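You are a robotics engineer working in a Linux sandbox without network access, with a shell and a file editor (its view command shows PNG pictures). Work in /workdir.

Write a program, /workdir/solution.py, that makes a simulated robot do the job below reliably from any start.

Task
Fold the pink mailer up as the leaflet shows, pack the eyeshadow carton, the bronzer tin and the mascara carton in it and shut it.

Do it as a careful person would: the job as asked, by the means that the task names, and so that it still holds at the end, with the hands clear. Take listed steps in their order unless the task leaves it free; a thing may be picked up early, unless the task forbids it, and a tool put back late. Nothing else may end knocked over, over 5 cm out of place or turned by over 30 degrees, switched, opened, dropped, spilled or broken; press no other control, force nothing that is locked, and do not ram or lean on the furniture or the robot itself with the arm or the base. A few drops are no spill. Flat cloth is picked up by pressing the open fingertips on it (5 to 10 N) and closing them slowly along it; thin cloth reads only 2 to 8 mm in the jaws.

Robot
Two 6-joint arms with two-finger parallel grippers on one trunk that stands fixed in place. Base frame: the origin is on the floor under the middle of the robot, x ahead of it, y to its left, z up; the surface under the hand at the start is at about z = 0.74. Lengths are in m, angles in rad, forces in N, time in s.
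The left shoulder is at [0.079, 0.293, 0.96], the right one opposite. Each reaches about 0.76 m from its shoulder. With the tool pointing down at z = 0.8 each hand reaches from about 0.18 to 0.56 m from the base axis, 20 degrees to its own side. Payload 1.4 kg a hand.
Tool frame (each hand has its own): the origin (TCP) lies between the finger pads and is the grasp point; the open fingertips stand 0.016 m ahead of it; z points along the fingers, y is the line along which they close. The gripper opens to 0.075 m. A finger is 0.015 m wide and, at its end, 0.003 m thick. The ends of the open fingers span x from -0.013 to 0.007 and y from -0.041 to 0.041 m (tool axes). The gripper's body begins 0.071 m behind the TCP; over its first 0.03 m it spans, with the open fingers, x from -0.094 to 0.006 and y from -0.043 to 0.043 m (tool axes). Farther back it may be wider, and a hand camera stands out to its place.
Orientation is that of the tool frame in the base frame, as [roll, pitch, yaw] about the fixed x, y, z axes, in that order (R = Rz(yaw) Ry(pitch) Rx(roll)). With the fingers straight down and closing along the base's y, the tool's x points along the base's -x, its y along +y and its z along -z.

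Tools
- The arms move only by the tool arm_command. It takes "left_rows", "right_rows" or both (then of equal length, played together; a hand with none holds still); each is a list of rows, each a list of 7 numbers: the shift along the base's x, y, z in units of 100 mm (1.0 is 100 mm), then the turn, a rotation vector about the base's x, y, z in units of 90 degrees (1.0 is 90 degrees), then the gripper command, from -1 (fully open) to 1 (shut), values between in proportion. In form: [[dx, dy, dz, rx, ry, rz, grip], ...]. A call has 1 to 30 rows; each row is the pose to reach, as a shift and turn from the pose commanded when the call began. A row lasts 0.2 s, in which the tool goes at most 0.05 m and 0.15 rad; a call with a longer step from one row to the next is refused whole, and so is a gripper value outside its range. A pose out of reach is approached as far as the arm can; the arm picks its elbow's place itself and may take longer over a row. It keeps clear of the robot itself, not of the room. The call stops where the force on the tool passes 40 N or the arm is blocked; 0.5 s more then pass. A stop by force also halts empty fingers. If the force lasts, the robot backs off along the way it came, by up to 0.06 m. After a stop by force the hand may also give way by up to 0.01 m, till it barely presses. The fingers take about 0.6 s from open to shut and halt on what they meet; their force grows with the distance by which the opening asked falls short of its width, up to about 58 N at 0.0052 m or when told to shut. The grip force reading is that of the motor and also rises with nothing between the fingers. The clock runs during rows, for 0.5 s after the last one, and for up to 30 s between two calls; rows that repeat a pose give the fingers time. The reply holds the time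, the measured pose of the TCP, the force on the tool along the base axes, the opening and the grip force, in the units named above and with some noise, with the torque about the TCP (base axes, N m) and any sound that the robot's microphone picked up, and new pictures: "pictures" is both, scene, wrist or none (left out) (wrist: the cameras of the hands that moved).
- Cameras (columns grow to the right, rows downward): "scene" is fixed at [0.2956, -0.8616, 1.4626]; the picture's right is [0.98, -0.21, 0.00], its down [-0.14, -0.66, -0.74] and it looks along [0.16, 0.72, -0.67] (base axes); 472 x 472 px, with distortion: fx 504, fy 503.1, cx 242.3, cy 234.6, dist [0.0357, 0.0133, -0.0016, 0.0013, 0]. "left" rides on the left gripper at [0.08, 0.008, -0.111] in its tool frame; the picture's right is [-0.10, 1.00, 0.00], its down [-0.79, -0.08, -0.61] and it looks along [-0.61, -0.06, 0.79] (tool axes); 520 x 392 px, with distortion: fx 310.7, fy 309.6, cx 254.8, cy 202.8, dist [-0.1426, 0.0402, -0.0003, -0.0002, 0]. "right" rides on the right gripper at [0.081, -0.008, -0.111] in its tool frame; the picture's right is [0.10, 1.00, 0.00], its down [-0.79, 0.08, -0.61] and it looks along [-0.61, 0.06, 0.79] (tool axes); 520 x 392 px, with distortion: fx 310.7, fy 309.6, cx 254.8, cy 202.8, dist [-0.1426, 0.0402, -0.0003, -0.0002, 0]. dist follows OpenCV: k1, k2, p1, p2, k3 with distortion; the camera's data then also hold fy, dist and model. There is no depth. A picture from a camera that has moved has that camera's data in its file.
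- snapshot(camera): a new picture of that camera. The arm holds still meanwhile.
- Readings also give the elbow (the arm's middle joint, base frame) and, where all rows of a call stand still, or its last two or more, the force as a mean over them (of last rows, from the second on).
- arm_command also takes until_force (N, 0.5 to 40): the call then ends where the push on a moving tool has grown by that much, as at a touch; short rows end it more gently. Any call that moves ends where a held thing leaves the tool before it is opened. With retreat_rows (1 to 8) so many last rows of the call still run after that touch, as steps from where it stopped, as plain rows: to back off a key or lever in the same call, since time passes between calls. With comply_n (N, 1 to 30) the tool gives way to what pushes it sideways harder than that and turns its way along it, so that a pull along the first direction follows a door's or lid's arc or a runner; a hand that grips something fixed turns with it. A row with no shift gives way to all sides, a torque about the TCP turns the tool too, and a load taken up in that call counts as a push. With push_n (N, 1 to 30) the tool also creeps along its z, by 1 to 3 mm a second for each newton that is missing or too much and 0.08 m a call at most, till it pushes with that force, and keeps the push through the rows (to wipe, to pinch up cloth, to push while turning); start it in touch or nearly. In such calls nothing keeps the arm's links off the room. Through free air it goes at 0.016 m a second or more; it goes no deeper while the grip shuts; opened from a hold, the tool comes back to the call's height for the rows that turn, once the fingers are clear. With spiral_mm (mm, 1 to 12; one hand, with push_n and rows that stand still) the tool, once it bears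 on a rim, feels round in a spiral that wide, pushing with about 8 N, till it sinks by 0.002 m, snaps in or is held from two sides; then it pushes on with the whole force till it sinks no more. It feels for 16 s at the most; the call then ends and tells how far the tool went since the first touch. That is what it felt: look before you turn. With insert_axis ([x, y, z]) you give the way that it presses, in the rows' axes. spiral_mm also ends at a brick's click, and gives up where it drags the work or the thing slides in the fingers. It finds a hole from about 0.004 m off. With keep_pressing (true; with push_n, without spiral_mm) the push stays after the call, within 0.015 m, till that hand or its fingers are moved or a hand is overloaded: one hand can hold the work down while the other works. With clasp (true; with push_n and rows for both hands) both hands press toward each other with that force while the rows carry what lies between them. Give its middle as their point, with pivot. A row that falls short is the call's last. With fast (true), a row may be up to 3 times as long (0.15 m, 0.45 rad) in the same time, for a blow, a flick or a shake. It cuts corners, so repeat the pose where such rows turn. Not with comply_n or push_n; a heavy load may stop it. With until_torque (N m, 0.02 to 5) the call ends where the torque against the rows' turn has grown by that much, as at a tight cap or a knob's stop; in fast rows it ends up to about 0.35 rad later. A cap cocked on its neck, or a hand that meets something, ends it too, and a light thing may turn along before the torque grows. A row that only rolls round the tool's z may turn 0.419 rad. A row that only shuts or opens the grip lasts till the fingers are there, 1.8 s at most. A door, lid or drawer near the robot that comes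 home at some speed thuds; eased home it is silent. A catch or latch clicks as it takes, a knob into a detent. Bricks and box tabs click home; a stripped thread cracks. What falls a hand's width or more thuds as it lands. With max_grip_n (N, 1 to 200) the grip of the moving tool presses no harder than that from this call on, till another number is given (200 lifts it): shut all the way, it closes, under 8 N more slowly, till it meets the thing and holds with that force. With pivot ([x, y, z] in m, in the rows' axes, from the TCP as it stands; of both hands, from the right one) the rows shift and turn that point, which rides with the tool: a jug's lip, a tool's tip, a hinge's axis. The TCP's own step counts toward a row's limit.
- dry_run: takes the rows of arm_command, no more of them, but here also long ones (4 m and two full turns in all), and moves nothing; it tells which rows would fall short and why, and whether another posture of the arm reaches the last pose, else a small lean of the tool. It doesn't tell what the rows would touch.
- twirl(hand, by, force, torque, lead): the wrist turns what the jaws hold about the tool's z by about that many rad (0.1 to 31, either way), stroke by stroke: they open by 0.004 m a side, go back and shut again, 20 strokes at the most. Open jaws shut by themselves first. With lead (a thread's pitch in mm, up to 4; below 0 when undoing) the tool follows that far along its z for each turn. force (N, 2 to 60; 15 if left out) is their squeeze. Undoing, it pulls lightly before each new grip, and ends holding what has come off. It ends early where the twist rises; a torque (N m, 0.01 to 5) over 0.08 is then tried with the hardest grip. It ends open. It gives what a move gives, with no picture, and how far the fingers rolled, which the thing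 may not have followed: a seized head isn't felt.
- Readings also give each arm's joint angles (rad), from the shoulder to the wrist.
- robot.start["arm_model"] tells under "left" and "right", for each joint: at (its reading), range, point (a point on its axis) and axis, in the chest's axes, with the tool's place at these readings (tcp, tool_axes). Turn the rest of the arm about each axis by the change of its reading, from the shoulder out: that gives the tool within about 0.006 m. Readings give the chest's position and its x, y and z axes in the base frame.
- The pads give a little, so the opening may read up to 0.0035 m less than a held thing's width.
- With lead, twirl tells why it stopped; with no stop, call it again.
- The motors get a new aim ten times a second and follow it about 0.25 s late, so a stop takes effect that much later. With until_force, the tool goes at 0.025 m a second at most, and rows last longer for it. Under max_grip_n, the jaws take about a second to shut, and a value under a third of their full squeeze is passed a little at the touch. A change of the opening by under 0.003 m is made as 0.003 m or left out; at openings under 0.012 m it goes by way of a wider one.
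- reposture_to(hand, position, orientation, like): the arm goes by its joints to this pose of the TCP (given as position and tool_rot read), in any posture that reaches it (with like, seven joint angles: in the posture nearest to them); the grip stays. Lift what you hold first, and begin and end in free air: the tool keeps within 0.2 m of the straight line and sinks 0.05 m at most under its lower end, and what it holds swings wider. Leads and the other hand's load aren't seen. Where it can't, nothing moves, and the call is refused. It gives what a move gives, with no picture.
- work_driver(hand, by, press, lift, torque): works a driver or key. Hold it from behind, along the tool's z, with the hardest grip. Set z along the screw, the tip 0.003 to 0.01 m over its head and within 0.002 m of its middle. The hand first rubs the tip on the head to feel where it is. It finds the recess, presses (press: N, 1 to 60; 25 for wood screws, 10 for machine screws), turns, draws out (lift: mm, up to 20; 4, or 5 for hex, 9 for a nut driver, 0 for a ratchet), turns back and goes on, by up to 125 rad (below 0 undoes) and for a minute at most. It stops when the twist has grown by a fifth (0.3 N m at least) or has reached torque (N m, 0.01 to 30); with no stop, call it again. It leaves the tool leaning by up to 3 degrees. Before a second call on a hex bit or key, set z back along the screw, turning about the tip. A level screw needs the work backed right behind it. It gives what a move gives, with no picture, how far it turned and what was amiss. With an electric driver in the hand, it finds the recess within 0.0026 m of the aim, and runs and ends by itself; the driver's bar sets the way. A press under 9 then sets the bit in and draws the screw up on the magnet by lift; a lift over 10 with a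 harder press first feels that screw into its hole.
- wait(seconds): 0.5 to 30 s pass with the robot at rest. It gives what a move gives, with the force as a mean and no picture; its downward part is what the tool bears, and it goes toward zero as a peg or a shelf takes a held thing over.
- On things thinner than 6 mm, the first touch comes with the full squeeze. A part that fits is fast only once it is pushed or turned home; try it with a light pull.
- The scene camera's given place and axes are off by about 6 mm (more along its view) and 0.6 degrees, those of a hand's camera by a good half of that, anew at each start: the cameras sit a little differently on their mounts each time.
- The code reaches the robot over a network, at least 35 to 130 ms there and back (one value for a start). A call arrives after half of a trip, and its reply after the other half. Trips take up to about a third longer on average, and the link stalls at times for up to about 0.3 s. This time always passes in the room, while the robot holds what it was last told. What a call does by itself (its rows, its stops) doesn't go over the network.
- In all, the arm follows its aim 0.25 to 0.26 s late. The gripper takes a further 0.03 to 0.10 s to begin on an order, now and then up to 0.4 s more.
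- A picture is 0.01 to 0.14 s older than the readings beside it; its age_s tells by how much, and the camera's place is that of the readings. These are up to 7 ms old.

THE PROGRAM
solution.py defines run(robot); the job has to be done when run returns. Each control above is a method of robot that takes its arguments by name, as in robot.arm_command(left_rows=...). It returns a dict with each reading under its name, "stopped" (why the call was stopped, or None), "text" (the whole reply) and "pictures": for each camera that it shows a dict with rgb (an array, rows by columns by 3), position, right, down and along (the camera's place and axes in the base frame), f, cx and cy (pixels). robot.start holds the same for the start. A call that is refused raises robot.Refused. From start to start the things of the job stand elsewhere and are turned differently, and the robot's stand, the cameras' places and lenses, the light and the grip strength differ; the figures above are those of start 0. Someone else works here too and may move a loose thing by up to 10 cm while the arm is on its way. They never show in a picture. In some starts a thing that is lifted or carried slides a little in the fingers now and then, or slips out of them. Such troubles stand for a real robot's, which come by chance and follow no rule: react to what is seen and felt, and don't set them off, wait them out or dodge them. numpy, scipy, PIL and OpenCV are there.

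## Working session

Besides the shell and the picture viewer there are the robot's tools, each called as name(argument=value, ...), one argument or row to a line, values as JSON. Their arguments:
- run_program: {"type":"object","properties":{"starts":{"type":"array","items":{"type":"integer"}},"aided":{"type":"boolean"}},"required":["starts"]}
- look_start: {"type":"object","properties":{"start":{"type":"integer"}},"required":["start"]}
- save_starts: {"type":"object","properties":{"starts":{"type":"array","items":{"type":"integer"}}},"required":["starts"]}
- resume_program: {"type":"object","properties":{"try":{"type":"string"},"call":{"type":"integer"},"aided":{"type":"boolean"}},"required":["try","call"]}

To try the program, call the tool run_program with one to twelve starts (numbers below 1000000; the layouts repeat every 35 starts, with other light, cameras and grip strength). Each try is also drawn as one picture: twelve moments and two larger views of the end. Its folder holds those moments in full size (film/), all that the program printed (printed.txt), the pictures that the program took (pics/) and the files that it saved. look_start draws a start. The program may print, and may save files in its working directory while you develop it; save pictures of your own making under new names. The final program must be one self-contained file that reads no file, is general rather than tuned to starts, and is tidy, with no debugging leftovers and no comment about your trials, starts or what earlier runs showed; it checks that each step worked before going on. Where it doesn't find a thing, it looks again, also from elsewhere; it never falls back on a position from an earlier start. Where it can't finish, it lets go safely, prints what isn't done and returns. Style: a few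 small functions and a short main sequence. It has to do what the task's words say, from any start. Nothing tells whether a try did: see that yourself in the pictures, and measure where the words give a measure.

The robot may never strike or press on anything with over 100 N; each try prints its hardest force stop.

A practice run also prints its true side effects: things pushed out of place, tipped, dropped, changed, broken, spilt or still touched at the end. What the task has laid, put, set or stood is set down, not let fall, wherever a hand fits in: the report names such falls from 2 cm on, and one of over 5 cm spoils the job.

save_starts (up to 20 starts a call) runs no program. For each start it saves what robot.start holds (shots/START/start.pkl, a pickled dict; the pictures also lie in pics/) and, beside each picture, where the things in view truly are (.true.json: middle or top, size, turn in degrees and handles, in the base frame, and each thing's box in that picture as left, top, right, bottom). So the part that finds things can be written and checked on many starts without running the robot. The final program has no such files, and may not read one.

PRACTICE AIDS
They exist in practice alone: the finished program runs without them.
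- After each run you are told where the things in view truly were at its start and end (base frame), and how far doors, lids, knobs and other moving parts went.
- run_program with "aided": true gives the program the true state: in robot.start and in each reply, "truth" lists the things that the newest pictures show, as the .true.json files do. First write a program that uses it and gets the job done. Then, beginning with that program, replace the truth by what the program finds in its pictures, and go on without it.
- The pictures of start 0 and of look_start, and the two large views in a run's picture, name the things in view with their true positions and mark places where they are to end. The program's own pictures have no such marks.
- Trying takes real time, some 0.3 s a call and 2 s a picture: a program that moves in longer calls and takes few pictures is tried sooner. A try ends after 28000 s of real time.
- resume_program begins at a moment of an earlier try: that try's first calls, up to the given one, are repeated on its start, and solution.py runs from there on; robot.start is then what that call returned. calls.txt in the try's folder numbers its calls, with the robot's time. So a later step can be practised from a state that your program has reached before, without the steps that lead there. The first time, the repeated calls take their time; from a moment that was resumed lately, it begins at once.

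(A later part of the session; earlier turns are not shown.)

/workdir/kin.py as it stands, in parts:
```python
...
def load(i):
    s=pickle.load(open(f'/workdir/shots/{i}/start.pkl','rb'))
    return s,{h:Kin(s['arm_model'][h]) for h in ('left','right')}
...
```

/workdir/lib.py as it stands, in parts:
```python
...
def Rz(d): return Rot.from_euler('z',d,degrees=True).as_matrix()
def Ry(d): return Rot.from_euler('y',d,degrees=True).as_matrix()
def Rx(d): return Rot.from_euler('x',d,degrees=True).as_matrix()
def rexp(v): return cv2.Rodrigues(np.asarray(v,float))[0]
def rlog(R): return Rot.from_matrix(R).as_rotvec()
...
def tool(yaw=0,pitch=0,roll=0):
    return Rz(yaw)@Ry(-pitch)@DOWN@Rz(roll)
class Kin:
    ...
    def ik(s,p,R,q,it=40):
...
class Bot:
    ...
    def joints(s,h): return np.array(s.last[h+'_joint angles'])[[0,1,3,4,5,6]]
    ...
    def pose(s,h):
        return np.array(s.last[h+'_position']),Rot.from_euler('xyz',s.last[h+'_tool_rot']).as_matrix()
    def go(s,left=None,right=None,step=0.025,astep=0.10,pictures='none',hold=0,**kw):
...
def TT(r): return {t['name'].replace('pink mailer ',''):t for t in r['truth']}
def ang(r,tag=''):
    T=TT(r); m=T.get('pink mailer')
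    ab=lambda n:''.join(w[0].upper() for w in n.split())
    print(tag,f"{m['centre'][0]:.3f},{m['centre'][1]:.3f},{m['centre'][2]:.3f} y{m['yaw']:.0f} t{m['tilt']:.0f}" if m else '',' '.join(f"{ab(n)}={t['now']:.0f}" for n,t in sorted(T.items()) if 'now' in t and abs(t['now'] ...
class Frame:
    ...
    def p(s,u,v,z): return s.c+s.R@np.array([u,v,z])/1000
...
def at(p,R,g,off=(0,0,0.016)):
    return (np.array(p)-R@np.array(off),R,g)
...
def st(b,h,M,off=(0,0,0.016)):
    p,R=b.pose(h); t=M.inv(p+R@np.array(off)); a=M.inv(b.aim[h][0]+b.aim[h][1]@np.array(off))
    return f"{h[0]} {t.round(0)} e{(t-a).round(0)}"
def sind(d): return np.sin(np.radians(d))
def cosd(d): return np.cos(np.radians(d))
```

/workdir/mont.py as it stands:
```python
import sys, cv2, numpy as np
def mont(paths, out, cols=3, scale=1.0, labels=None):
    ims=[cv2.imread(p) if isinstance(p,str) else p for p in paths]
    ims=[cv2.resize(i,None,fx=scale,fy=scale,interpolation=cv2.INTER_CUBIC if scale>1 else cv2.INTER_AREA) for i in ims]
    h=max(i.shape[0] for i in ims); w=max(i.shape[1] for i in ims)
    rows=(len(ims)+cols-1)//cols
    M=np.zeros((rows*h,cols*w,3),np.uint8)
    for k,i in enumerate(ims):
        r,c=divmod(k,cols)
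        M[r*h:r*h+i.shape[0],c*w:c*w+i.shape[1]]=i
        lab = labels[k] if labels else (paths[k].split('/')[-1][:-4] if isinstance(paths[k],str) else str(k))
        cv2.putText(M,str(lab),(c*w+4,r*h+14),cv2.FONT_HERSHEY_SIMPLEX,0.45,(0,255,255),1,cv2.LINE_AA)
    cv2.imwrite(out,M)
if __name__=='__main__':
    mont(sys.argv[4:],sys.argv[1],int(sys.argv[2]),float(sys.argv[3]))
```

View /workdir/tmp/a.png

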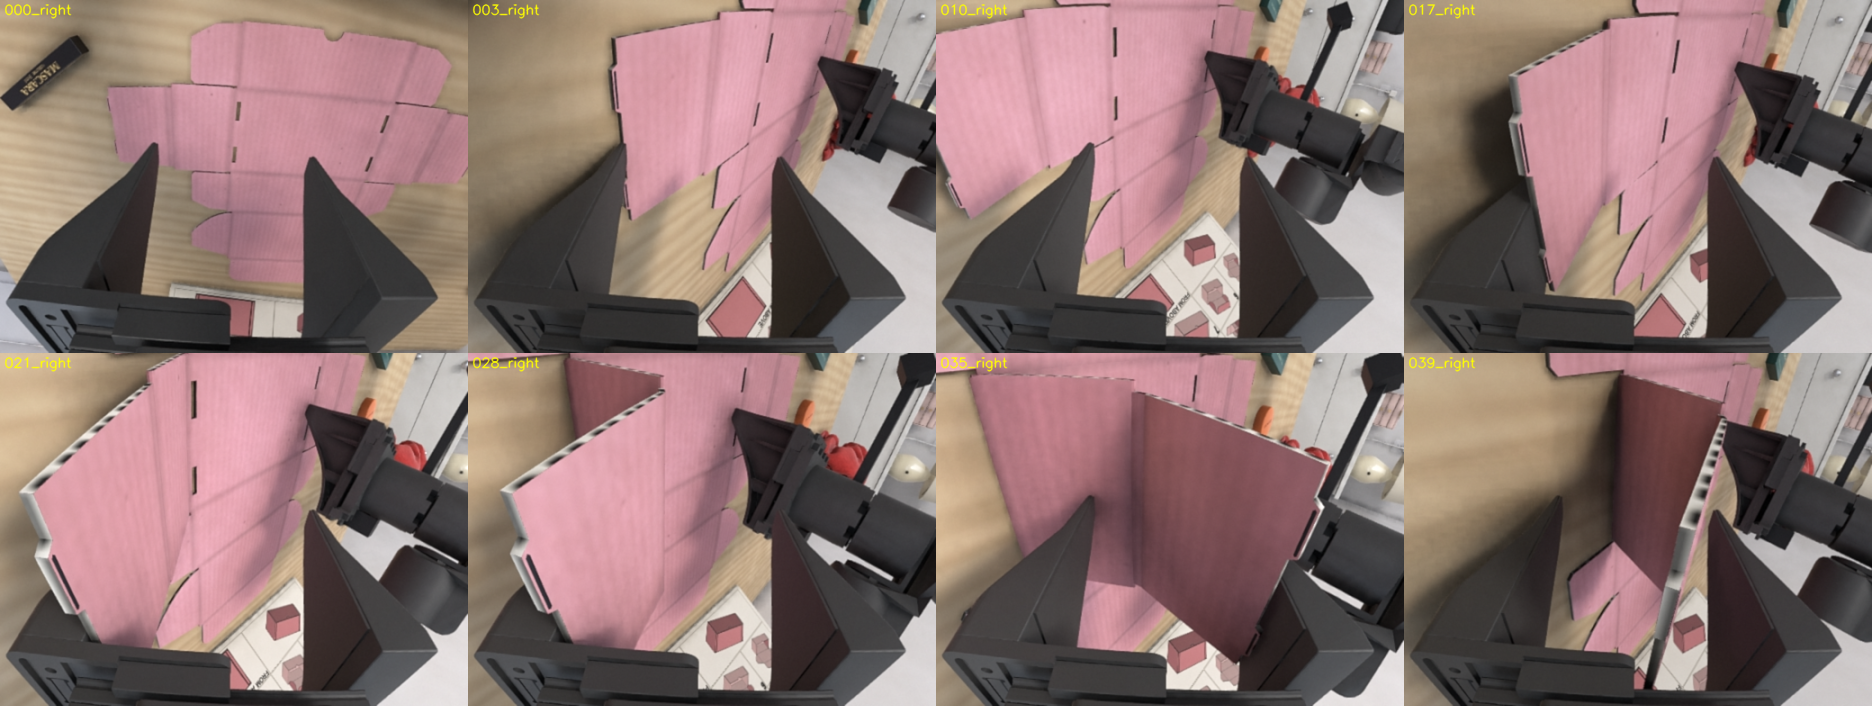

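```bash
cd /workdir
cat > exp.py <<'EOF'
def run(robot):
    b=Bot(robot); m=TT(robot.start)['pink mailer']; M=Frame(m['centre'],m['yaw'])
    H=M.yaw+90
    RL=tool(H-20,0)
    off=(0,-0.003,0.016)
    R=tool(H,0)@Rx(-55)
    if (R@np.array([0,-1,0]))[2]>0: R=tool(H,0)@Rx(55)
    b.go(left=at(M.p(-85,0,40),RL,1),right=at(M.p(255,0,60),R,1,off))
    b.go(left=at(M.p(-85,0,-28),RL,1),right=at(M.p(250,0,-1),R,1,off),step=0.01)
    r=b.go(right=at(M.p(222,0,-0.5),R,1,off),step=0.005,pictures='both'); ang(r,st(b,'right',M,off))
    def arc(a,rad): return at(M.p(92+rad*cosd(a),0,rad*sind(a)),R,1,off)
    for a in (10,20,30):
        r=b.go(right=arc(a,130),step=0.005); ang(r,f'{a} '+st(b,'right',M,off))
    r=b.go(right=arc(20,175),step=0.01); ang(r,'released')
    b.go(right=at(M.p(265,0,2),R,1,off))
    r=b.go(right=at(M.p(200,0,2),R,1,off),step=0.01,pictures='both'); ang(r,'under')
    r=b.go(right=at(M.p(170,0,8),R,1,off),step=0.01); ang(r,'under')
    for top in (45,60,75,90,105,120,135,150):
        r=b.go(right=[arc(a,55) for a in range(15,top+1,15)],step=0.01); ang(r,f'{top} '+st(b,'right',M,off))
        r=b.go(right=[arc(a,55) for a in range(top,16,-15)]+[at(M.p(190,0,2),R,1,off)],step=0.01); ang(r,'released')
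    robot.snapshot(camera='right')
EOF
cat lib.py exp.py > solution.py
```

```text
(no output)
```

run_program(
  starts=[19],
  aided=true,
)

```text
start 19: the program ran to its end; ended at 78 s after 27 calls; force stops 0; side effects: gift is still touched; picture: runs/009_start19/film.png
truly, at the start (base frame, m): pink mailer middle [0.379, -0.035, 0.741], turned -87.0 degrees; eyeshadow carton middle [0.289, 0.272, 0.748], turned 73.0 degrees; pink mailer inside top [0.383, -0.035, 0.743], turned -87.0 degrees; bronzer tin middle [0.4, 0.297, 0.748], turned -75.0 degrees; mascara carton middle [0.331, -0.357, 0.749], turned -54.0 degrees; pink mailer right front ear middle [0.295, -0.16, 0.741], turned to -0.0 degrees (shut 90.0, open 0.0); pink mailer left front ear middle [0.283, 0.08, 0.741], turned to -0.0 degrees (shut 90.0, open 0.0); pink mailer left wall top middle [0.37, 0.137, 0.741], turned to 0.0 degrees (shut 90.0, open 0.0); pink mailer left outer wall middle [0.372, 0.099, 0.741], turned to -0.0 degrees (shut 90.0, open 0.0); pink mailer left inner wall middle [0.368, 0.176, 0.741], turned to 0.0 degrees (shut 90.0, open 0.0); pink mailer right outer wall middle [0.386, -0.169, 0.741], turned to -0.0 degrees (shut 90.0, open 0.0); pink mailer front wall middle [0.288, -0.04, 0.741], turned to 0.0 degrees (shut 90.0, open 0.0); pink mailer right wall top middle [0.388, -0.208, 0.741], turned to 0.0 degrees (shut 90.0, open 0.0); pink mailer right inner wall middle [0.39, -0.246, 0.741], turned to 0.0 degrees (shut 90.0, open 0.0); pink mailer left back ear middle [0.464, 0.089, 0.741], turned to 0.0 degrees (shut 90.0, open 0.0); pink mailer right back ear middle [0.476, -0.15, 0.741], turned to 0.0 degrees (shut 90.0, open 0.0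)
truly, at the end (base frame, m): pink mailer middle [0.379, -0.035, 0.741], turned -87.0 degrees; eyeshadow carton middle [0.289, 0.272, 0.748], turned 73.0 degrees; pink mailer inside top [0.383, -0.035, 0.743], turned -87.0 degrees; bronzer tin middle [0.4, 0.297, 0.748], turned -75.0 degrees; pink mailer right inner wall middle [0.39, -0.246, 0.741], turned to 0.0 degrees (shut 90.0, open 0.0); pink mailer right wall top middle [0.388, -0.208, 0.741], turned to -0.0 degrees (shut 90.0, open 0.0); pink mailer left outer wall middle [0.372, 0.098, 0.741], turned to 0.0 degrees (shut 90.0, open 0.0); pink mailer right outer wall middle [0.386, -0.169, 0.742], turned to -0.0 degrees (shut 90.0, open 0.0); pink mailer left wall top middle [0.37, 0.137, 0.741], turned to -0.0 degrees (shut 90.0, open 0.0); pink mailer left back ear middle [0.464, 0.089, 0.741], turned to 0.0 degrees (shut 90.0, open 0.0); pink mailer left front ear middle [0.283, 0.08, 0.741], turned to 0.0 degrees (shut 90.0, open 0.0); pink mailer right back ear middle [0.476, -0.151, 0.742], turned to -0.0 degrees (shut 90.0, open 0.0); pink mailer left inner wall middle [0.368, 0.175, 0.741], turned to -0.0 degrees (shut 90.0, open 0.0); pink mailer right front ear middle [0.295, -0.16, 0.742], turned to -0.0 degrees (shut 90.0, open 0.0); pink mailer back wall middle [0.471, -0.031, 0.741], turned to 0.0 degrees (shut 90.0, open 0.0); pink mailer front wall middle [0.288, -0.04, 0.742], turned to 0.0 degrees (shut 90.0, open 0.0)
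truly, parts that move: pink mailer right front ear turns from 90 (shut) to 0 (open) degrees: -0 at the start, -0 to -0 on the way, -0 at the end; pink mailer left front ear turns from 90 (shut) to 0 (open) degrees: -0 at the start, -0 to -0 on the way, 0 at the end; pink mailer left wall top turns from 90 (shut) to 0 (open) degrees: 0 at the start, 0 to 0 on the way, -0 at the end; pink mailer left outer wall turns from 90 (shut) to 0 (open) degrees: -0 at the start, -0 to -0 on the way, 0 at the end; pink mailer left inner wall turns from 90 (shut) to 0 (open) degrees: 0 at the start, 0 to 0 on the way, -0 at the end; pink mailer right outer wall turns from 90 (shut) to 0 (open) degrees: -0 at the start, -0 to -0 on the way, -0 at the end; pink mailer front wall turns from 90 (shut) to 0 (open) degrees: 0 at the start, 0 to 0 on the way, 0 at the end; pink mailer right wall top turns from 90 (shut) to 0 (open) degrees: 0 at the start, 0 to 0 on the way, -0 at the end
r [222.  -2.  -1.] e[ 0. -2. -0.] 0.379,-0.035,0.741 y-87 t0 
10 r [220.  -2.  21.] e[-1. -2. -1.] 0.379,-0.035,0.741 y-87 t0 
20 r [214.  -1.  43.] e[-1. -1. -2.] 0.379,-0.035,0.741 y-87 t0 
30 r [205.  -1.  63.] e[ 0. -1. -2.] 0.379,-0.035,0.741 y-87 t0 
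released 0.379,-0.035,0.741 y-87 t0 
under 0.379,-0.035,0.741 y-87 t0 
under 0.379,-0.035,0.741 y-87 t0 
45 r [131.  -1.  37.] e[ 0. -1. -1.] 0.379,-0.035,0.741 y-87 t0 
released 0.379,-0.035,0.741 y-87 t0 
60 r [120.  -1.  45.] e[ 1. -1. -2.] 0.379,-0.035,0.741 y-87 t0 
released 0.379,-0.035,0.741 y-87 t0 
75 r [106.  -1.  52.] e[ 0. -1. -2.] 0.379,-0.035,0.741 y-87 t0 
released 0.379,-0.035,0.741 y-87 t0 
90 r [93. -1. 53.] e[ 1. -1. -2.] 0.379,-0.035,0.741 y-87 t0 
released 0.379,-0.035,0.741 y-87 t0 
105 r [78.  0. 54.] e[0. 0. 1.] 0.379,-0.035,0.741 y-87 t0 
released 0.379,-0.035,0.741 y-87 t0 
120 r [65.  0. 48.] e[1. 0. 0.] 0.379,-0.035,0.741 y-87 t0 
released 0.379,-0.035,0.741 y-87 t0 
135 r [53. -1. 39.] e[ 0. -1. -0.] 0.379,-0.035,0.741 y-87 t0 
released 0.379,-0.035,0.741 y-87 t0 
150 r [44. -1. 27.] e[-0. -1. -1.] 0.379,-0.035,0.741 y-87 t0 
released 0.379,-0.035,0.741 y-87 t0
```

```bash
cd /workdir; cat > exp.py <<'EOF'
def run(robot):
    b=Bot(robot); m=TT(robot.start)['pink mailer']; M=Frame(m['centre'],m['yaw'])
    rng=np.random.default_rng(3); log=[]
    def keep(h,r):
        log.append(dict(h=h,pic=r['pictures'][h],q=b.joints(h),pose=b.pose(h),slack=b.slack[h].copy(),w=r[h+'_width']))
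    for h,o,sg in (('right','left',-1),('left','right',1)):
        b.go(**{o:([0.36,-sg*0.36,0.92],tool(0,0),-1)})
        n=0
        while n<26:
            yaw=rng.uniform(-70,70)-sg*30; lean=rng.uniform(0,55); ld=rng.uniform(-100,100)-sg*50
            R=Rz(ld)@Ry(-lean)@Rz(-ld)@tool(yaw,0)
            p=M.p(rng.uniform(-60,220)*-sg,rng.uniform(-70,160),rng.uniform(50,150))
            q,e=b.kin[h].ik(p,R,b.q[h])
            if e>1e-3 or (p+R@[0.08,0,-0.111])[0]<0.25 or (p+R@[-0.04,0,-0.2])[0]<0.25 or (p+R@[-0.09,0,-0.07])[2]<0.78: continue
            r=b.go(**{h:(p,R,-1 if n%3 else 1)},pictures='wrist',hold=2); keep(h,r); n+=1
    pickle.dump((robot.start,log),open('log.pkl','wb'))
EOF
cat lib.py exp.py > solution.py
```

```text
(no output)
```

run_program(
  starts=[19,11],
  aided=true,
)

```text
start 19: the program ran to its end; ended at 174 s after 54 calls; force stops 0; side effects: none; picture: runs/010_start19/film.png
truly, at the start (base frame, m): pink mailer middle [0.379, -0.035, 0.741], turned -87.0 degrees; eyeshadow carton middle [0.289, 0.272, 0.748], turned 73.0 degrees; pink mailer inside top [0.383, -0.035, 0.743], turned -87.0 degrees; bronzer tin middle [0.4, 0.297, 0.748], turned -75.0 degrees; mascara carton middle [0.331, -0.357, 0.749], turned -54.0 degrees; pink mailer right front ear middle [0.295, -0.16, 0.741], turned to -0.0 degrees (shut 90.0, open 0.0); pink mailer left front ear middle [0.283, 0.08, 0.741], turned to -0.0 degrees (shut 90.0, open 0.0); pink mailer left wall top middle [0.37, 0.137, 0.741], turned to 0.0 degrees (shut 90.0, open 0.0); pink mailer left outer wall middle [0.372, 0.099, 0.741], turned to -0.0 degrees (shut 90.0, open 0.0); pink mailer left inner wall middle [0.368, 0.176, 0.741], turned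 to 0.0 degrees (shut 90.0, open 0.0); pink mailer right outer wall middle [0.386, -0.169, 0.741], turned to -0.0 degrees (shut 90.0, open 0.0); pink mailer front wall middle [0.288, -0.04, 0.741], turned to 0.0 degrees (shut 90.0, open 0.0); pink mailer right wall top middle [0.388, -0.208, 0.741], turned to 0.0 degrees (shut 90.0, open 0.0); pink mailer right inner wall middle [0.39, -0.246, 0.741], turned to 0.0 degrees (shut 90.0, open 0.0); pink mailer left back ear middle [0.464, 0.089, 0.741], turned to 0.0 degrees (shut 90.0, open 0.0); pink mailer right back ear middle [0.476, -0.15, 0.741], turned to 0.0 degrees (shut 90.0, open 0.0)
truly, at the end (base frame, m): pink mailer middle [0.379, -0.035, 0.741], turned -87.0 degrees; eyeshadow carton middle [0.289, 0.272, 0.748], turned 73.0 degrees; pink mailer inside top [0.383, -0.035, 0.743], turned -87.0 degrees; bronzer tin middle [0.4, 0.297, 0.748], turned -75.0 degrees; mascara carton middle [0.331, -0.357, 0.749], turned -54.0 degrees; pink mailer left outer wall middle [0.372, 0.099, 0.741], turned to -0.0 degrees (shut 90.0, open 0.0); pink mailer left front ear middle [0.283, 0.08, 0.741], turned to -0.0 degrees (shut 90.0, open 0.0); pink mailer front wall middle [0.288, -0.04, 0.741], turned to 0.0 degrees (shut 90.0, open 0.0); pink mailer left wall top middle [0.37, 0.137, 0.741], turned to 0.0 degrees (shut 90.0, open 0.0); pink mailer left back ear middle [0.464, 0.089, 0.741], turned to 0.0 degrees (shut 90.0, open 0.0); pink mailer back wall middle [0.471, -0.03, 0.741], turned to -0.0 degrees (shut 90.0, open 0.0); pink mailer left inner wall middle [0.368, 0.176, 0.741], turned to 0.0 degrees (shut 90.0, open 0.0); pink mailer right front ear middle [0.295, -0.16, 0.741], turned to -0.0 degrees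 (shut 90.0, open 0.0); pink mailer right inner wall middle [0.39, -0.246, 0.741], turned to 0.0 degrees (shut 90.0, open 0.0); pink mailer left lid wing middle [0.555, 0.088, 0.741], turned to 0.0 degrees (shut 90.0, open 0.0); pink mailer right outer wall middle [0.386, -0.169, 0.741], turned to -0.0 degrees (shut 90.0, open 0.0)
truly, parts that move: pink mailer right front ear turns from 90 (shut) to 0 (open) degrees: -0 at the start, -0 to -0 on the way, -0 at the end; pink mailer left front ear turns from 90 (shut) to 0 (open) degrees: -0 at the start, -0 to -0 on the way, -0 at the end; pink mailer left wall top turns from 90 (shut) to 0 (open) degrees: 0 at the start, 0 to 0 on the way, 0 at the end; pink mailer left outer wall turns from 90 (shut) to 0 (open) degrees: -0 at the start, -0 to -0 on the way, -0 at the end; pink mailer left inner wall turns from 90 (shut) to 0 (open) degrees: 0 at the start, 0 to 0 on the way, 0 at the end; pink mailer right outer wall turns from 90 (shut) to 0 (open) degrees: -0 at the start, -0 to -0 on the way, -0 at the end; pink mailer front wall turns from 90 (shut) to 0 (open) degrees: 0 at the start, 0 to 0 on the way, 0 at the end; pink mailer right wall top turns from 90 (shut) to 0 (open) degrees: 0 at the start, 0 to 0 on the way, 0 at the end

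start 11: the program ran to its end; ended at 172 s after 54 calls; force stops 0; side effects: none; picture: runs/010_start11/film.png
truly, at the start (base frame, m): pink mailer middle [0.401, -0.114, 0.741], turned -86.0 degrees; eyeshadow carton middle [0.44, 0.213, 0.748], turned -69.0 degrees; pink mailer inside top [0.405, -0.114, 0.743], turned -86.0 degrees; bronzer tin middle [0.569, 0.196, 0.748], turned 148.0 degrees; mascara carton middle [0.445, -0.45, 0.749], turned -27.0 degrees; pink mailer front wall middle [0.309, -0.121, 0.741], turned to -0.0 degrees (shut 90.0, open 0.0); pink mailer right front ear middle [0.32, -0.241, 0.741], turned to -0.0 degrees (shut 90.0, open 0.0); pink mailer left front ear middle [0.301, -0.002, 0.741], turned to -0.0 degrees (shut 90.0, open 0.0); pink mailer right outer wall middle [0.411, -0.248, 0.741], turned to -0.0 degrees (shut 90.0, open 0.0); pink mailer right wall top middle [0.414, -0.287, 0.741], turned to 0.0 degrees (shut 90.0, open 0.0); pink mailer left outer wall middle [0.39, 0.019, 0.741], turned to -0.0 degrees (shut 90.0, open 0.0); pink mailer back wall middle [0.493, -0.107, 0.741], turned to -0.0 degrees (shut 90.0, open 0.0); pink mailer right inner wall middle [0.417, -0.325, 0.741], turned to 0.0 degrees (shut 90.0, open 0.0); pink mailer right back ear middle [0.501, -0.227, 0.741], turned to 0.0 degrees (shut 90.0, open 0.0); pink mailer left wall top middle [0.387, 0.058, 0.741], turned to 0.0 degrees (shut 90.0, open 0.0); pink mailer left back ear middle [0.482, 0.013, 0.741], turned to 0.0 degrees (shut 90.0, open 0.0)
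truly, at the end (base frame, m): pink mailer middle [0.401, -0.114, 0.741], turned -86.0 degrees; eyeshadow carton middle [0.44, 0.213, 0.748], turned -69.0 degrees; pink mailer inside top [0.405, -0.114, 0.743], turned -86.0 degrees; bronzer tin middle [0.569, 0.196, 0.748], turned 148.0 degrees; mascara carton middle [0.445, -0.45, 0.749], turned -27.0 degrees; pink mailer left back ear middle [0.482, 0.013, 0.741], turned to 0.0 degrees (shut 90.0, open 0.0); pink mailer left outer wall middle [0.39, 0.019, 0.741], turned to -0.0 degrees (shut 90.0, open 0.0); pink mailer left lid wing middle [0.574, 0.013, 0.741], turned to 0.0 degrees (shut 90.0, open 0.0); pink mailer back wall middle [0.493, -0.107, 0.741], turned to -0.0 degrees (shut 90.0, open 0.0); pink mailer left wall top middle [0.387, 0.058, 0.741], turned to 0.0 degrees (shut 90.0, open 0.0); pink mailer left inner wall middle [0.384, 0.096, 0.741], turned to 0.0 degrees (shut 90.0, open 0.0); pink mailer right inner wall middle [0.417, -0.325, 0.741], turned to 0.0 degrees (shut 90.0, open 0.0); pink mailer lid middle [0.583, -0.1, 0.741], turned to -0.0 degrees (shut 90.0, open 0.0); pink mailer right wall top middle [0.414, -0.287, 0.741], turned to 0.0 degrees (shut 90.0, open 0.0); pink mailer right outer wall middle [0.411, -0.248, 0.741], turned to -0.0 degrees (shut 90.0, open 0.0); pink mailer left front ear middle [0.301, -0.002, 0.741], turned to -0.0 degrees (shut 90.0, open 0.0)
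truly, parts that move: pink mailer front wall turns from 90 (shut) to 0 (open) degrees: -0 at the start, -0 to -0 on the way, -0 at the end; pink mailer right front ear turns from 90 (shut) to 0 (open) degrees: -0 at the start, -0 to -0 on the way, -0 at the end; pink mailer left front ear turns from 90 (shut) to 0 (open) degrees: -0 at the start, -0 to -0 on the way, -0 at the end; pink mailer right outer wall turns from 90 (shut) to 0 (open) degrees: -0 at the start, -0 to -0 on the way, -0 at the end; pink mailer right wall top turns from 90 (shut) to 0 (open) degrees: 0 at the start, 0 to 0 on the way, 0 at the end; pink mailer left outer wall turns from 90 (shut) to 0 (open) degrees: -0 at the start, -0 to -0 on the way, -0 at the end; pink mailer back wall turns from 90 (shut) to 0 (open) degrees: -0 at the start, -0 to -0 on the way, -0 at the end; pink mailer right inner wall turns from 90 (shut) to 0 (open) degrees: 0 at the start, 0 to 0 on the way, 0 at the end
```

```bash
cd /workdir; cat > vis.py <<'EOF'
# ---------------------------------------------------------------- the mailer's die-cut (mm)
TABLE=0.74
HALF=1.5
def _panels():
    P={}
    def add(name,parent,hinge,out,poly,cuts):
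        P[name]=dict(parent=parent,hinge=np.array(hinge,float),out=np.array(out,float),poly=np.array(poly,float),cuts=cuts)
    def mirror(poly): return [(-u,v) for u,v in poly]
    add('floor',None,(0,0),(0,0),[(-98.3,-56.5),(98.3,-56.5),(98.3,56.5),(-98.3,56.5)],[])
    notch=[(11,-127.2),(9.5,-121.7),(5.5,-117.7),(0,-116.2)]
    add('front','floor',(0,-56.5),(0,-1),[(-95,-56.5),(95,-56.5),(95,-127.2)]+notch+mirror(notch[-2::-1])+[(-95,-127.2)],range(2,10))
    add('back','floor',(0,56.5),(0,1),[(-95,56.5),(95,56.5),(95,127.4),(-95,127.4)],[])
    add('lid','back',(0,127.4),(0,1),[(-86.8,127.4),(86.8,127.4),(86.8,237.5),(-86.8,237.5)],[])
    tuck=[(83,237.5),(83,280),(80,291),(72,299),(61,302)]
    add('flap','lid',(0,237.5),(0,1),tuck+mirror(tuck[::-1]),range(9))
    for n,s in (('R',1),('L',-1)):
        def side(poly,t=1): return [(s*u,t*v) for u,v in poly]
        add('outer'+n,'floor',(s*98.3,0),(s,0),side([(98.3,-56.5),(169.4,-56.5),(169.4,56.5),(98.3,56.5)]),[0,2])
        add('top'+n,'outer'+n,(s*169.4,0),(s,0),side([(169.4,-53),(176.1,-53),(176.1,53),(169.4,53)]),[0,2])
        add('inner'+n,'top'+n,(s*176.1,0),(s,0),side([(176.1,-53),(244,-50.5),(244,-39),(244,-19),(244,19),(244,39),(244,50.5),(176.1,53)]),[0,1,3,5,6])
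        ear=[(95,59),(142,59),(146,63),(146,108),(123,123),(95,125.5)]
        add('fear'+n,'front',(s*95,0),(s,0),side(ear,-1),[0,2,3,4])
        add('bear'+n,'back',(s*95,0),(s,0),side(ear),[0,2,3,4])
        add('wing'+n,'lid',(s*86.8,0),(s,0),side([(86.8,130),(100,132),(115,139),(130,152),(141,166),(147,178),(147,210),(86.8,232)]),range(7))
    return P
PANELS=_panels()
NAMES=list(PANELS)
CHAIN=np.zeros((len(NAMES),len(NAMES)),bool)
for _i,_n in enumerate(NAMES):
    while _n!='floor':
        CHAIN[_i,NAMES.index(_n)]=True; _n=PANELS[_n]['parent']
def _samples(gap=4.0):
    rows=[]
    def line(k,a,b,nrm,crease):
        n=max(1,int(round(np.linalg.norm(b-a)/gap)))
        for f in (np.arange(n)+.5)/n: rows.append([k,*(a+f*(b-a)),*nrm,crease])
    for k,(name,p) in enumerate(PANELS.items()):
        poly=p['poly']; turn=np.sign(cv2.contourArea(poly.astype(np.float32),True))
        for e in p['cuts']:
            a,b=poly[e],poly[(e+1)%len(poly)]; t=(b-a)/np.linalg.norm(b-a)
            line(k,a,b,turn*np.array([t[1],-t[0]]),0)
        if p['parent']:
            on=poly[np.abs((poly-p['hinge'])@p['out'])<.1]
            line(k,on[0],on[1],-p['out'],1)
    for s in (1,-1):
        for t in (1,-1):
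            c=np.array([(89.5,17.5),(94,17.5),(94,40.5),(89.5,40.5)])*(s,t)
            line(0,c[0],c[3],(s,0),2); line(0,c[1],c[2],(-s,0),2); line(0,c[0],c[1],(0,t),2); line(0,c[3],c[2],(0,-t),2)
    return np.array(rows)
SAMPLES=_samples()
class Mailer:
    def __init__(s,x,y,yaw):
        s.c=np.array([x,y,TABLE]); s.R=Rz(yaw); s.ang=dict.fromkeys(NAMES,0.0)
    def copy(s):
        m=Mailer(0,0,0); m.c=s.c.copy(); m.R=s.R.copy(); m.ang=dict(s.ang); return m
    @property
    def yaw(s): return np.degrees(np.arctan2(s.R[1,0],s.R[0,0]))
    def p(s,u,v,z): return s.c+s.R@np.array([u,v,z])/1000
    def inv(s,p): return (p-s.c)@s.R*1000
    def frames(s):
        F={'floor':(s.R,s.p(0,0,HALF))}
        for n,p in PANELS.items():
            if p['parent']:
                R,t=F[p['parent']]; h=np.r_[p['hinge'],0]/1000
                Rk=rexp(np.array([p['out'][1],-p['out'][0],0])*np.radians(s.ang[n]))
                F[n]=(R@Rk,t+R@(h-Rk@h))
        return np.array([F[n][0] for n in NAMES]),np.array([F[n][1] for n in NAMES])
class View:
    def __init__(s,pic):
        s.rgb=pic['rgb']; s.C=np.array(pic['position'],float)
        s.R=Rot.from_matrix(np.array([pic['right'],pic['down'],pic['along']]).T).as_matrix()
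        s.f=np.array([pic['f'],pic.get('fy',pic['f'])]); s.c=np.array([pic['cx'],pic['cy']],float)
        s.dist=np.array(pic.get('dist',np.zeros(5)),float)
        im=cv2.GaussianBlur(s.rgb.astype(np.float32),(0,0),0.7)+4
        L=np.log(im); s.lum=im.mean(2)
        s.pink=L[...,0]*.45+L[...,2]*.55-L[...,1]
        s.loglum=np.log(s.lum)
    def project(s,P):
        X=(np.atleast_2d(P)-s.C)@s.R; z=np.maximum(X[:,2:],1e-3); xy=X[:,:2]/z
        r2=(xy**2).sum(1,keepdims=True); far=(r2>1.8)|(z<0.02); r2=np.minimum(r2,1.8)
        k1,k2,p1,p2,k3=s.dist; x,y=xy[:,:1],xy[:,1:]
        d=xy*(1+k1*r2+k2*r2**2+k3*r2**3)+np.c_[2*p1*x*y+p2*(r2+2*x*x),p1*(r2+2*y*y)+2*p2*x*y]
        return np.where(far,-1e4,d*s.f+s.c)
    def rays(s,uv):
        K=np.array([[s.f[0],0,s.c[0]],[0,s.f[1],s.c[1]],[0,0,1]])
        xy=cv2.undistortPointsIter(np.asarray(uv,float).reshape(-1,1,2),K,s.dist,None,None,(3,30,1e-9))[:,0]
        return np.c_[xy,np.ones(len(xy))]@s.R.T
    def on_plane(s,uv,z):
        d=s.rays(uv); return s.C+d*((z-s.C[2])/d[:,2:])
    def inside(s,uv,m=2):
        h,w=s.lum.shape; return (uv[...,0]>m)&(uv[...,0]<w-1-m)&(uv[...,1]>m)&(uv[...,1]<h-1-m)
def sample(img,uv):
    uv=uv.astype(np.float32); return cv2.remap(img,uv[...,0],uv[...,1],cv2.INTER_LINEAR,borderMode=cv2.BORDER_REPLICATE)
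def _masks():
    M=[]
    for p in PANELS.values():
        m=np.zeros((460,520),np.uint8); cv2.fillPoly(m,[np.round((p['poly']+(260,140))*16).astype(np.int32)],1,shift=4); M.append(m)
    return np.array(M,bool)
MASKS=_masks()
def hits(frames,C,P):
    "For each panel and point: where the ray from C through the point meets the panel (1 is the point itself), else inf."
    R,t=frames
    c=np.einsum('kji,kj->ki',R,C-t)*1000; d=np.einsum('kji,nj->kni',R,P-C)*1000
    lam=-c[:,None,2]/np.where(np.abs(d[...,2])<1e-9,1e-9,d[...,2])
    x=np.clip(np.round(c[:,None,0]+lam*d[...,0]+260),0,519).astype(int); y=np.clip(np.round(c[:,None,1]+lam*d[...,1]+140),0,459).astype(int)
    return np.where(MASKS[np.arange(len(R))[:,None],y,x]&(lam>0),lam,np.inf)
def outline(m,view):
    "The mailer's edges that the view can see: panel, point, pixel, outward normal in the picture, and whether card lies behind."
    fr=R,t=m.frames(); k=SAMPLES[:,0].astype(int); kind=SAMPLES[:,5]
    Rk=R[k]; P=np.einsum('nij,nj->ni',Rk[:,:,:2],SAMPLES[:,1:3]/1000)+t[k]
    out=np.einsum('nij,nj->ni',Rk[:,:,:2],SAMPLES[:,3:5]); up=Rk[:,:,2]
    eye=view.C-P; rng=np.linalg.norm(eye,axis=1); eye/=rng[:,None]; face=(eye*up).sum(1)
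    along=np.cross(up,out); side=np.cross(along,eye); side*=(np.sign((side*out).sum(1))/np.linalg.norm(side,axis=1))[:,None]
    ok=np.abs(face)>0.12
    parent=np.array([NAMES.index(PANELS[n]['parent'] or 'floor') for n in NAMES])[k]
    outs=np.array([np.r_[PANELS[n]['out'],0] for n in NAMES])[k]
    back=-np.einsum('nij,nj->ni',R[parent],outs)
    crease=kind==1
    ok=np.where(crease,(back*side).sum(1)<-0.05,ok)
    P=P+np.where(crease[:,None],side,up*np.sign(face)[:,None])*HALF/1000
    uv=view.project(P); tan=view.project(P+along*1e-3)-uv; n=np.c_[tan[:,1],-tan[:,0]]
    n*=(np.sign((n*(view.project(P+side*1e-3)-uv)).sum(1))/(np.linalg.norm(n,axis=1)+1e-9))[:,None]
    ok&=view.inside(uv,5)
    k,P,uv,n,side,rng,kind=[a[ok] for a in (k,P,uv,n,side,rng,kind)]
    px=(rng/view.f[0])[:,None]
    front=1-0.006/rng
    seen=(hits(fr,view.C,P-side*np.maximum(px*1.5,0.002)).min(0)>front)
    beyond=hits(fr,view.C,P+side*np.maximum(px*3,0.003)).min(0)
    seen&=(beyond>2-front)|(kind==2)&(beyond>front)
    card=np.isfinite(beyond)&(kind!=2)
    return dict(k=k[seen],P=P[seen],uv=uv[seen],n=n[seen],card=card[seen],kind=kind[seen])
def edge_response(view,o,reach):
    s=np.arange(-reach-4,reach+4.01,0.5); uv=o['uv'][:,None]+s[None,:,None]*o['n'][:,None]
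    pk,ll,lum=sample(view.pink,uv),sample(view.loglum,uv),sample(view.lum,uv)
    def d(a,w): return a[:,8-w:a.shape[1]-8-w]-a[:,8+w:a.shape[1]-8+w]
    inner=pk[:,4:-12]; 
    resp=np.maximum(d(pk,2),0)/0.12
    resp=np.where(o['card'][:,None],np.maximum(resp,np.abs(d(ll,2))/0.25),resp)
    resp*=(inner>0.1)&(inner<0.5)
    hand=(lum[:,16:]<view.dark)&(o['kind']!=2)[:,None]
    return s[8:-8],np.where(hand|~view.inside(uv[:,8:-8]),0,resp)
def measure(m,view,reach):
    o=outline(m,view)
    if not len(o['k']): o['d']=o['w']=np.zeros(0); return o
    s,resp=edge_response(view,o,reach)
    score=np.minimum(resp,2)*(1-0.4*np.abs(s)/reach); j=np.clip(score.argmax(1),1,len(s)-2); i=np.arange(len(j))
    for _ in range(3): j=np.clip(j+(resp[i,j+1]>resp[i,j])*1-(resp[i,j-1]>resp[i,j])*1,1,len(s)-2)
    a,b,c=resp[i,j-1],resp[i,j],resp[i,j+1]
    o['d']=s[j]+0.5*np.clip(0.5*(a-c)/np.minimum(a-2*b+c,-1e-6),-1,1); o['w']=np.clip((b-0.3)/0.4,0,1)*(a>0)*(c>0)
    return o
def fit(m,views,sig_pose,sig_ang,sig_cam,reaches=(16,10,6,4,3,3)):
    "Moves the mailer, its folds and the cameras, each within its sigma, till the edges lie on those of the pictures."
    na=len(NAMES); sig=np.r_[[sig_pose[0]]*2,sig_pose[2] if len(sig_pose)>2 else 1e-6,[sig_pose[3] if len(sig_pose)>2 else 1e-6]*2,sig_pose[1],[np.radians(sig_ang.get(n,1e-4)) for n in NAMES]]
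    for a,b in sig_cam: sig=np.r_[sig,[a]*3,[b]*3]
    x=np.zeros(len(sig)); outs=np.array([[p['out'][1],-p['out'][0],0] for p in PANELS.values()]); hs=np.array([np.r_[p['hinge'],0] for p in PANELS.values()])/1000
    for reach in reaches:
        R,t=m.frames(); axes=np.einsum('kij,kj->ki',R,outs); pivots=np.einsum('kij,kj->ki',R,hs)+t
        Js,ds,ws,obs=[],[],[],[]
        for i,view in enumerate(views):
            o=measure(m,view,reach); obs.append(o); P=o['P']
            if not len(P): continue
            G=np.stack([((view.project(P+e*1e-4)-o['uv'])*o['n']).sum(1)/1e-4 for e in np.eye(3)],1)
            J=np.zeros((len(P),len(x))); J[:,:3]=G; J[:,3:6]=np.cross(P-m.c,G)
            J[:,6:6+na]=(np.cross(P[:,None]-pivots,G[:,None])*axes).sum(2)*CHAIN[o['k']]
            J[:,6+na+6*i:9+na+6*i]=-G; J[:,9+na+6*i:12+na+6*i]=-np.cross(P-view.pivot,G)
            Js.append(J); ds.append(o['d']); ws.append(o['w'])
        if not Js: return obs,np.diag(sig**2)
        J,d,w0=np.vstack(Js)*sig,np.concatenate(ds),np.concatenate(ws); dx=np.zeros(len(x))
        for scale in (1,.6,.35,.25):
            c=max(reach*scale,0.8); w=w0/(1+((d-J@dx)/c)**2)**2/max(1.5,c)**2
            H=J.T@(J*w[:,None])+np.eye(len(x)); dx=np.linalg.solve(H,J.T@(w*d)-x/sig)
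        dx*=sig; x+=dx
        m.c=m.c+dx[:3]; m.R=rexp(dx[3:6])@m.R
        for k,n in enumerate(NAMES): m.ang[n]+=np.degrees(dx[6+k])
        for i,view in enumerate(views):
            e=dx[6+na+6*i:12+na+6*i]; Rk=rexp(e[3:]); view.C=view.pivot+Rk@(view.C-view.pivot)+e[:3]; view.R=Rk@view.R; view.pivot=view.pivot+e[:3]
    return obs,np.linalg.inv(H)*np.outer(sig,sig)
EOF
cat > dbg.py <<'EOF'
exec(open('/workdir/lib.py').read()); exec(open('/workdir/vis.py').read())
from mont import mont
def draw(m,view,o=None,sc=2):
    im=cv2.resize(view.rgb[...,::-1].copy(),None,fx=sc,fy=sc,interpolation=cv2.INTER_CUBIC)
    if o is None: o=measure(m,view,3)
    for uv,n,d,w,c in zip(o['uv'],o['n'],o['d'],o['w'],o['card']):
        col=((0,255,0) if not c else (255,255,0)) if w>.3 and abs(d)<1.2 else (0,0,255)
        cv2.circle(im,tuple(np.round(((uv+.5)*sc-.5)*16).astype(int)),16,col,-1,cv2.LINE_AA,4)
    return im
EOF
cat > cal1.py <<'EOF'
from dbg import *
import sys
res={}
for f,mp in (('runs/010_start19',(0.379,-0.035,-86.8)),('runs/010_start11',(0.401,-0.114,-85.6))):
    S,log=pickle.load(open(f+'/log.pkl','rb')); ims=[]
    for e in log:
        m=Mailer(*mp); v=View(e['pic']); v.dark=62; v.pivot=e['pose'][0].copy(); C0,R0=v.C.copy(),v.R.copy()
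        obs,cov=fit(m,[v],(1e-6,1e-6),{},[(0.015,0.06)],reaches=(40,30,20,12,8,5,3,3,3))
        o=obs[0]; good=(o['w']>.3)&(abs(o['d'])<1.2)
        e['C'],e['R'],e['o'],e['cov']=v.C,v.R,o,cov[-6:,-6:]
        if f.endswith('19'): print(e['h'][0],good.sum(),len(good),np.std(o['d'][good]).round(2),((v.pivot-e['pose'][0])*1000).round(1),np.degrees(rlog(v.R@R0.T)).round(1),(np.sqrt(np.diag(cov)[-6:-3])*1000).round(1))
        ims.append(draw(m,v,o,1))
    res[f]=(S,log,mp)
    mont(ims[0::5][:8],'tmp/a.png' if f.endswith('19') else 'tmp/b.png',4,0.9)
pickle.dump(res,open('tmp/cal.pkl','wb'))
EOF
time python3 cal1.py
```

```text
r 131 294 0.39 [  5.4  -3.9 -10.4] [-0.7  2.2  1.6] [0.3 0.5 0.4]
r 179 283 0.42 [  8.5  -6.9 -12.1] [-2.   1.7  1.2] [0.4 0.4 0.3]
r 324 449 0.44 [ 7.1  9.4 -6.8] [0.1 1.3 1.2] [0.5 0.3 0.6]
r 102 217 0.43 [  7.5  -1.8 -12.6] [-0.1  2.8  1.1] [0.3 0.5 0.8]
r 205 350 0.43 [ 6.4  2.4 -8.5] [-0.8  2.2  1.6] [0.3 0.3 0.6]
r 126 177 0.41 [  6.9  -2.  -12.5] [-0.8  1.5  1.3] [0.7 1.2 0.8]
r 213 258 0.41 [  6.9   5.9 -10.9] [-1.7  2.4  1.2] [0.2 0.5 0.3]
r 129 217 0.44 [  7.9  -1.1 -13.2] [-2.6  2.   1.4] [1.  1.  0.7]
r 159 286 0.46 [  3.9   1.3 -11.5] [-1.8  2.1  1.7] [0.3 0.3 0.4]
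r 143 205 0.48 [-11.7   4.9 -12. ] [-1.   2.   0.7] [0.2 0.2 0.6]
r 220 345 0.44 [ 7.4  3.5 -8.4] [-1.1  1.8  1.1] [0.5 0.3 0.5]
r 176 257 0.47 [  9.1  -6.3 -12.3] [-2.1  1.8  1.3] [0.4 0.4 0.4]
r 254 406 0.44 [  9.7  -5.2 -11.6] [-2.3  2.2  1.1] [0.3 0.3 0.4]
r 128 305 0.48 [  5.3  -1.  -11.3] [-0.5  1.4  1.4] [0.4 0.3 0.6]
r 193 287 0.47 [ 3.4  4.1 -8.4] [-0.9  2.3  1.4] [0.4 0.4 0.9]
r 294 410 0.4 [ 2.4 14.4 -3.1] [0.  1.4 1. ] [0.3 0.5 0.3]
r 198 321 0.41 [  8.9  -4.8 -11.8] [-1.8  2.2  1.3] [0.6 0.4 0.9]
r 108 242 0.48 [ 5.2 -0.6 -9.3] [-2.   2.2  1.4] [0.5 0.5 0.9]
r 169 271 0.39 [  8.9  -1.8 -15.8] [-1.3  2.1  1.6] [0.3 0.3 0.5]
r 98 242 0.51 [  8.8  -5.2 -11.1] [-2.7  2.   1.2] [0.7 0.4 0.4]
r 119 178 0.38 [14.3 -2.9 -8.9] [-3.6  2.6  1. ] [0.8 1.7 1. ]
r 199 364 0.5 [  2.8   6.7 -12.3] [-1.1  2.5  1.6] [0.5 0.4 0.7]
r 178 261 0.39 [ 4.3  1.9 -7.6] [-0.1  1.3  1. ] [0.4 0.2 0.8]
r 178 251 0.41 [ 14.1  -4.8 -12. ] [-2.5  2.2  1.2] [0.7 0.3 0.4]
r 227 363 0.51 [  4.9   4.1 -11.3] [-1.5  2.2  1.4] [0.4 0.3 0.8]
r 208 309 0.44 [ 4.2  3.5 -8.6] [-1.2  2.2  1.5] [0.4 0.5 1. ]
l 269 473 0.46 [ 7.   0.1 -0.6] [ 3.1  2.1 -3.4] [0.3 0.3 0.3]
l 177 217 0.41 [-1.8  9.8 -8.9] [ 3.5  1.3 -2.9] [0.5 0.4 0.8]
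l 203 273 0.46 [ 0.6 14.7 -9.6] [ 4.4  1.6 -3. ] [0.6 0.7 0.7]
l 137 246 0.49 [-0.8 10.4 -3.7] [ 1.7  0.8 -3.3] [0.4 0.7 0.6]
l 130 144 0.34 [ 6.8 20.1 -2.8] [ 4.1  2.  -4. ] [0.5 1.2 0.6]
l 282 485 0.43 [ 6.7  3.4 -1.8] [ 0.7  0.2 -3. ] [0.5 0.3 0.4]
l 137 174 0.36 [-1.4 11.6  0.2] [ 1.2  2.4 -3.2] [0.5 0.5 0.6]
l 247 343 0.43 [ 2.7  6.9 -5.4] [ 1.7  0.2 -3. ] [0.4 0.3 0.9]
l 207 481 0.41 [6.5 8.2 0.3] [ 1.8  1.4 -3.3] [0.3 0.3 0.5]
l 128 140 0.32 [-1.2  9.4  3.2] [ 4.8  4.5 -1.2] [1.6 2.  1.9]
l 151 177 0.35 [-3.6  8.8 -3.6] [ 3.1  2.5 -3.1] [0.5 0.5 1. ]
l 142 326 0.45 [ 4.8 14.1 -1.2] [ 0.8  1.9 -3.4] [0.4 0.4 0.3]
l 188 432 0.42 [11.5 -0.6 -1.5] [-1.4 -1.  -2. ] [0.5 0.5 0.8]
l 217 477 0.42 [10.5  8.5  1. ] [ 1.6  1.2 -3.4] [0.3 0.3 0.5]
l 155 280 0.45 [5.5 4.1 1.5] [ 2.7  2.5 -3.5] [0.5 0.4 1.3]
l 134 213 0.41 [-0.4  9.6 -4.5] [ 2.2  1.1 -3.3] [0.3 0.3 0.7]
l 195 306 0.36 [  2.9  10.2 -14.9] [ 2.8 -0.4 -2.3] [0.6 0.4 0.7]
l 87 200 0.46 [ 8.9  3.8 -1.3] [ 5.1  2.2 -2.8] [0.5 0.9 1. ]
l 109 231 0.41 [ 0.8 12.  -0.8] [ 0.4  2.5 -3.8] [0.4 0.6 0.5]
l 106 316 0.4 [4.8 6.5 0.9] [ 2.   2.  -3.4] [0.6 0.4 1. ]
l 201 271 0.44 [ 5.1 17.1 -5.4] [ 4.6  2.  -3. ] [0.5 0.6 0.4]
l 233 345 0.46 [11.9 11.8 -0.2] [ 3.6  1.9 -3.4] [0.4 0.5 0.4]
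l 92 229 0.49 [9.2 7.2 2. ] [ 0.5  3.8 -3.9] [0.4 0.8 0.6]
l 251 319 0.46 [ 4.8  7.4 -2.2] [ 2.   0.3 -3.1] [0.6 0.4 0.8]
l 103 191 0.36 [15.7  8.1 -4.3] [ 0.7  0.1 -2.9] [1.4 0.7 0.8]
l 126 333 0.41 [ 4.7 14.  -8.2] [ 2.5  1.1 -4.2] [0.4 0.2 0.5]
real	0m8.616s
user	0m7.894s
sys	0m0.443s
```

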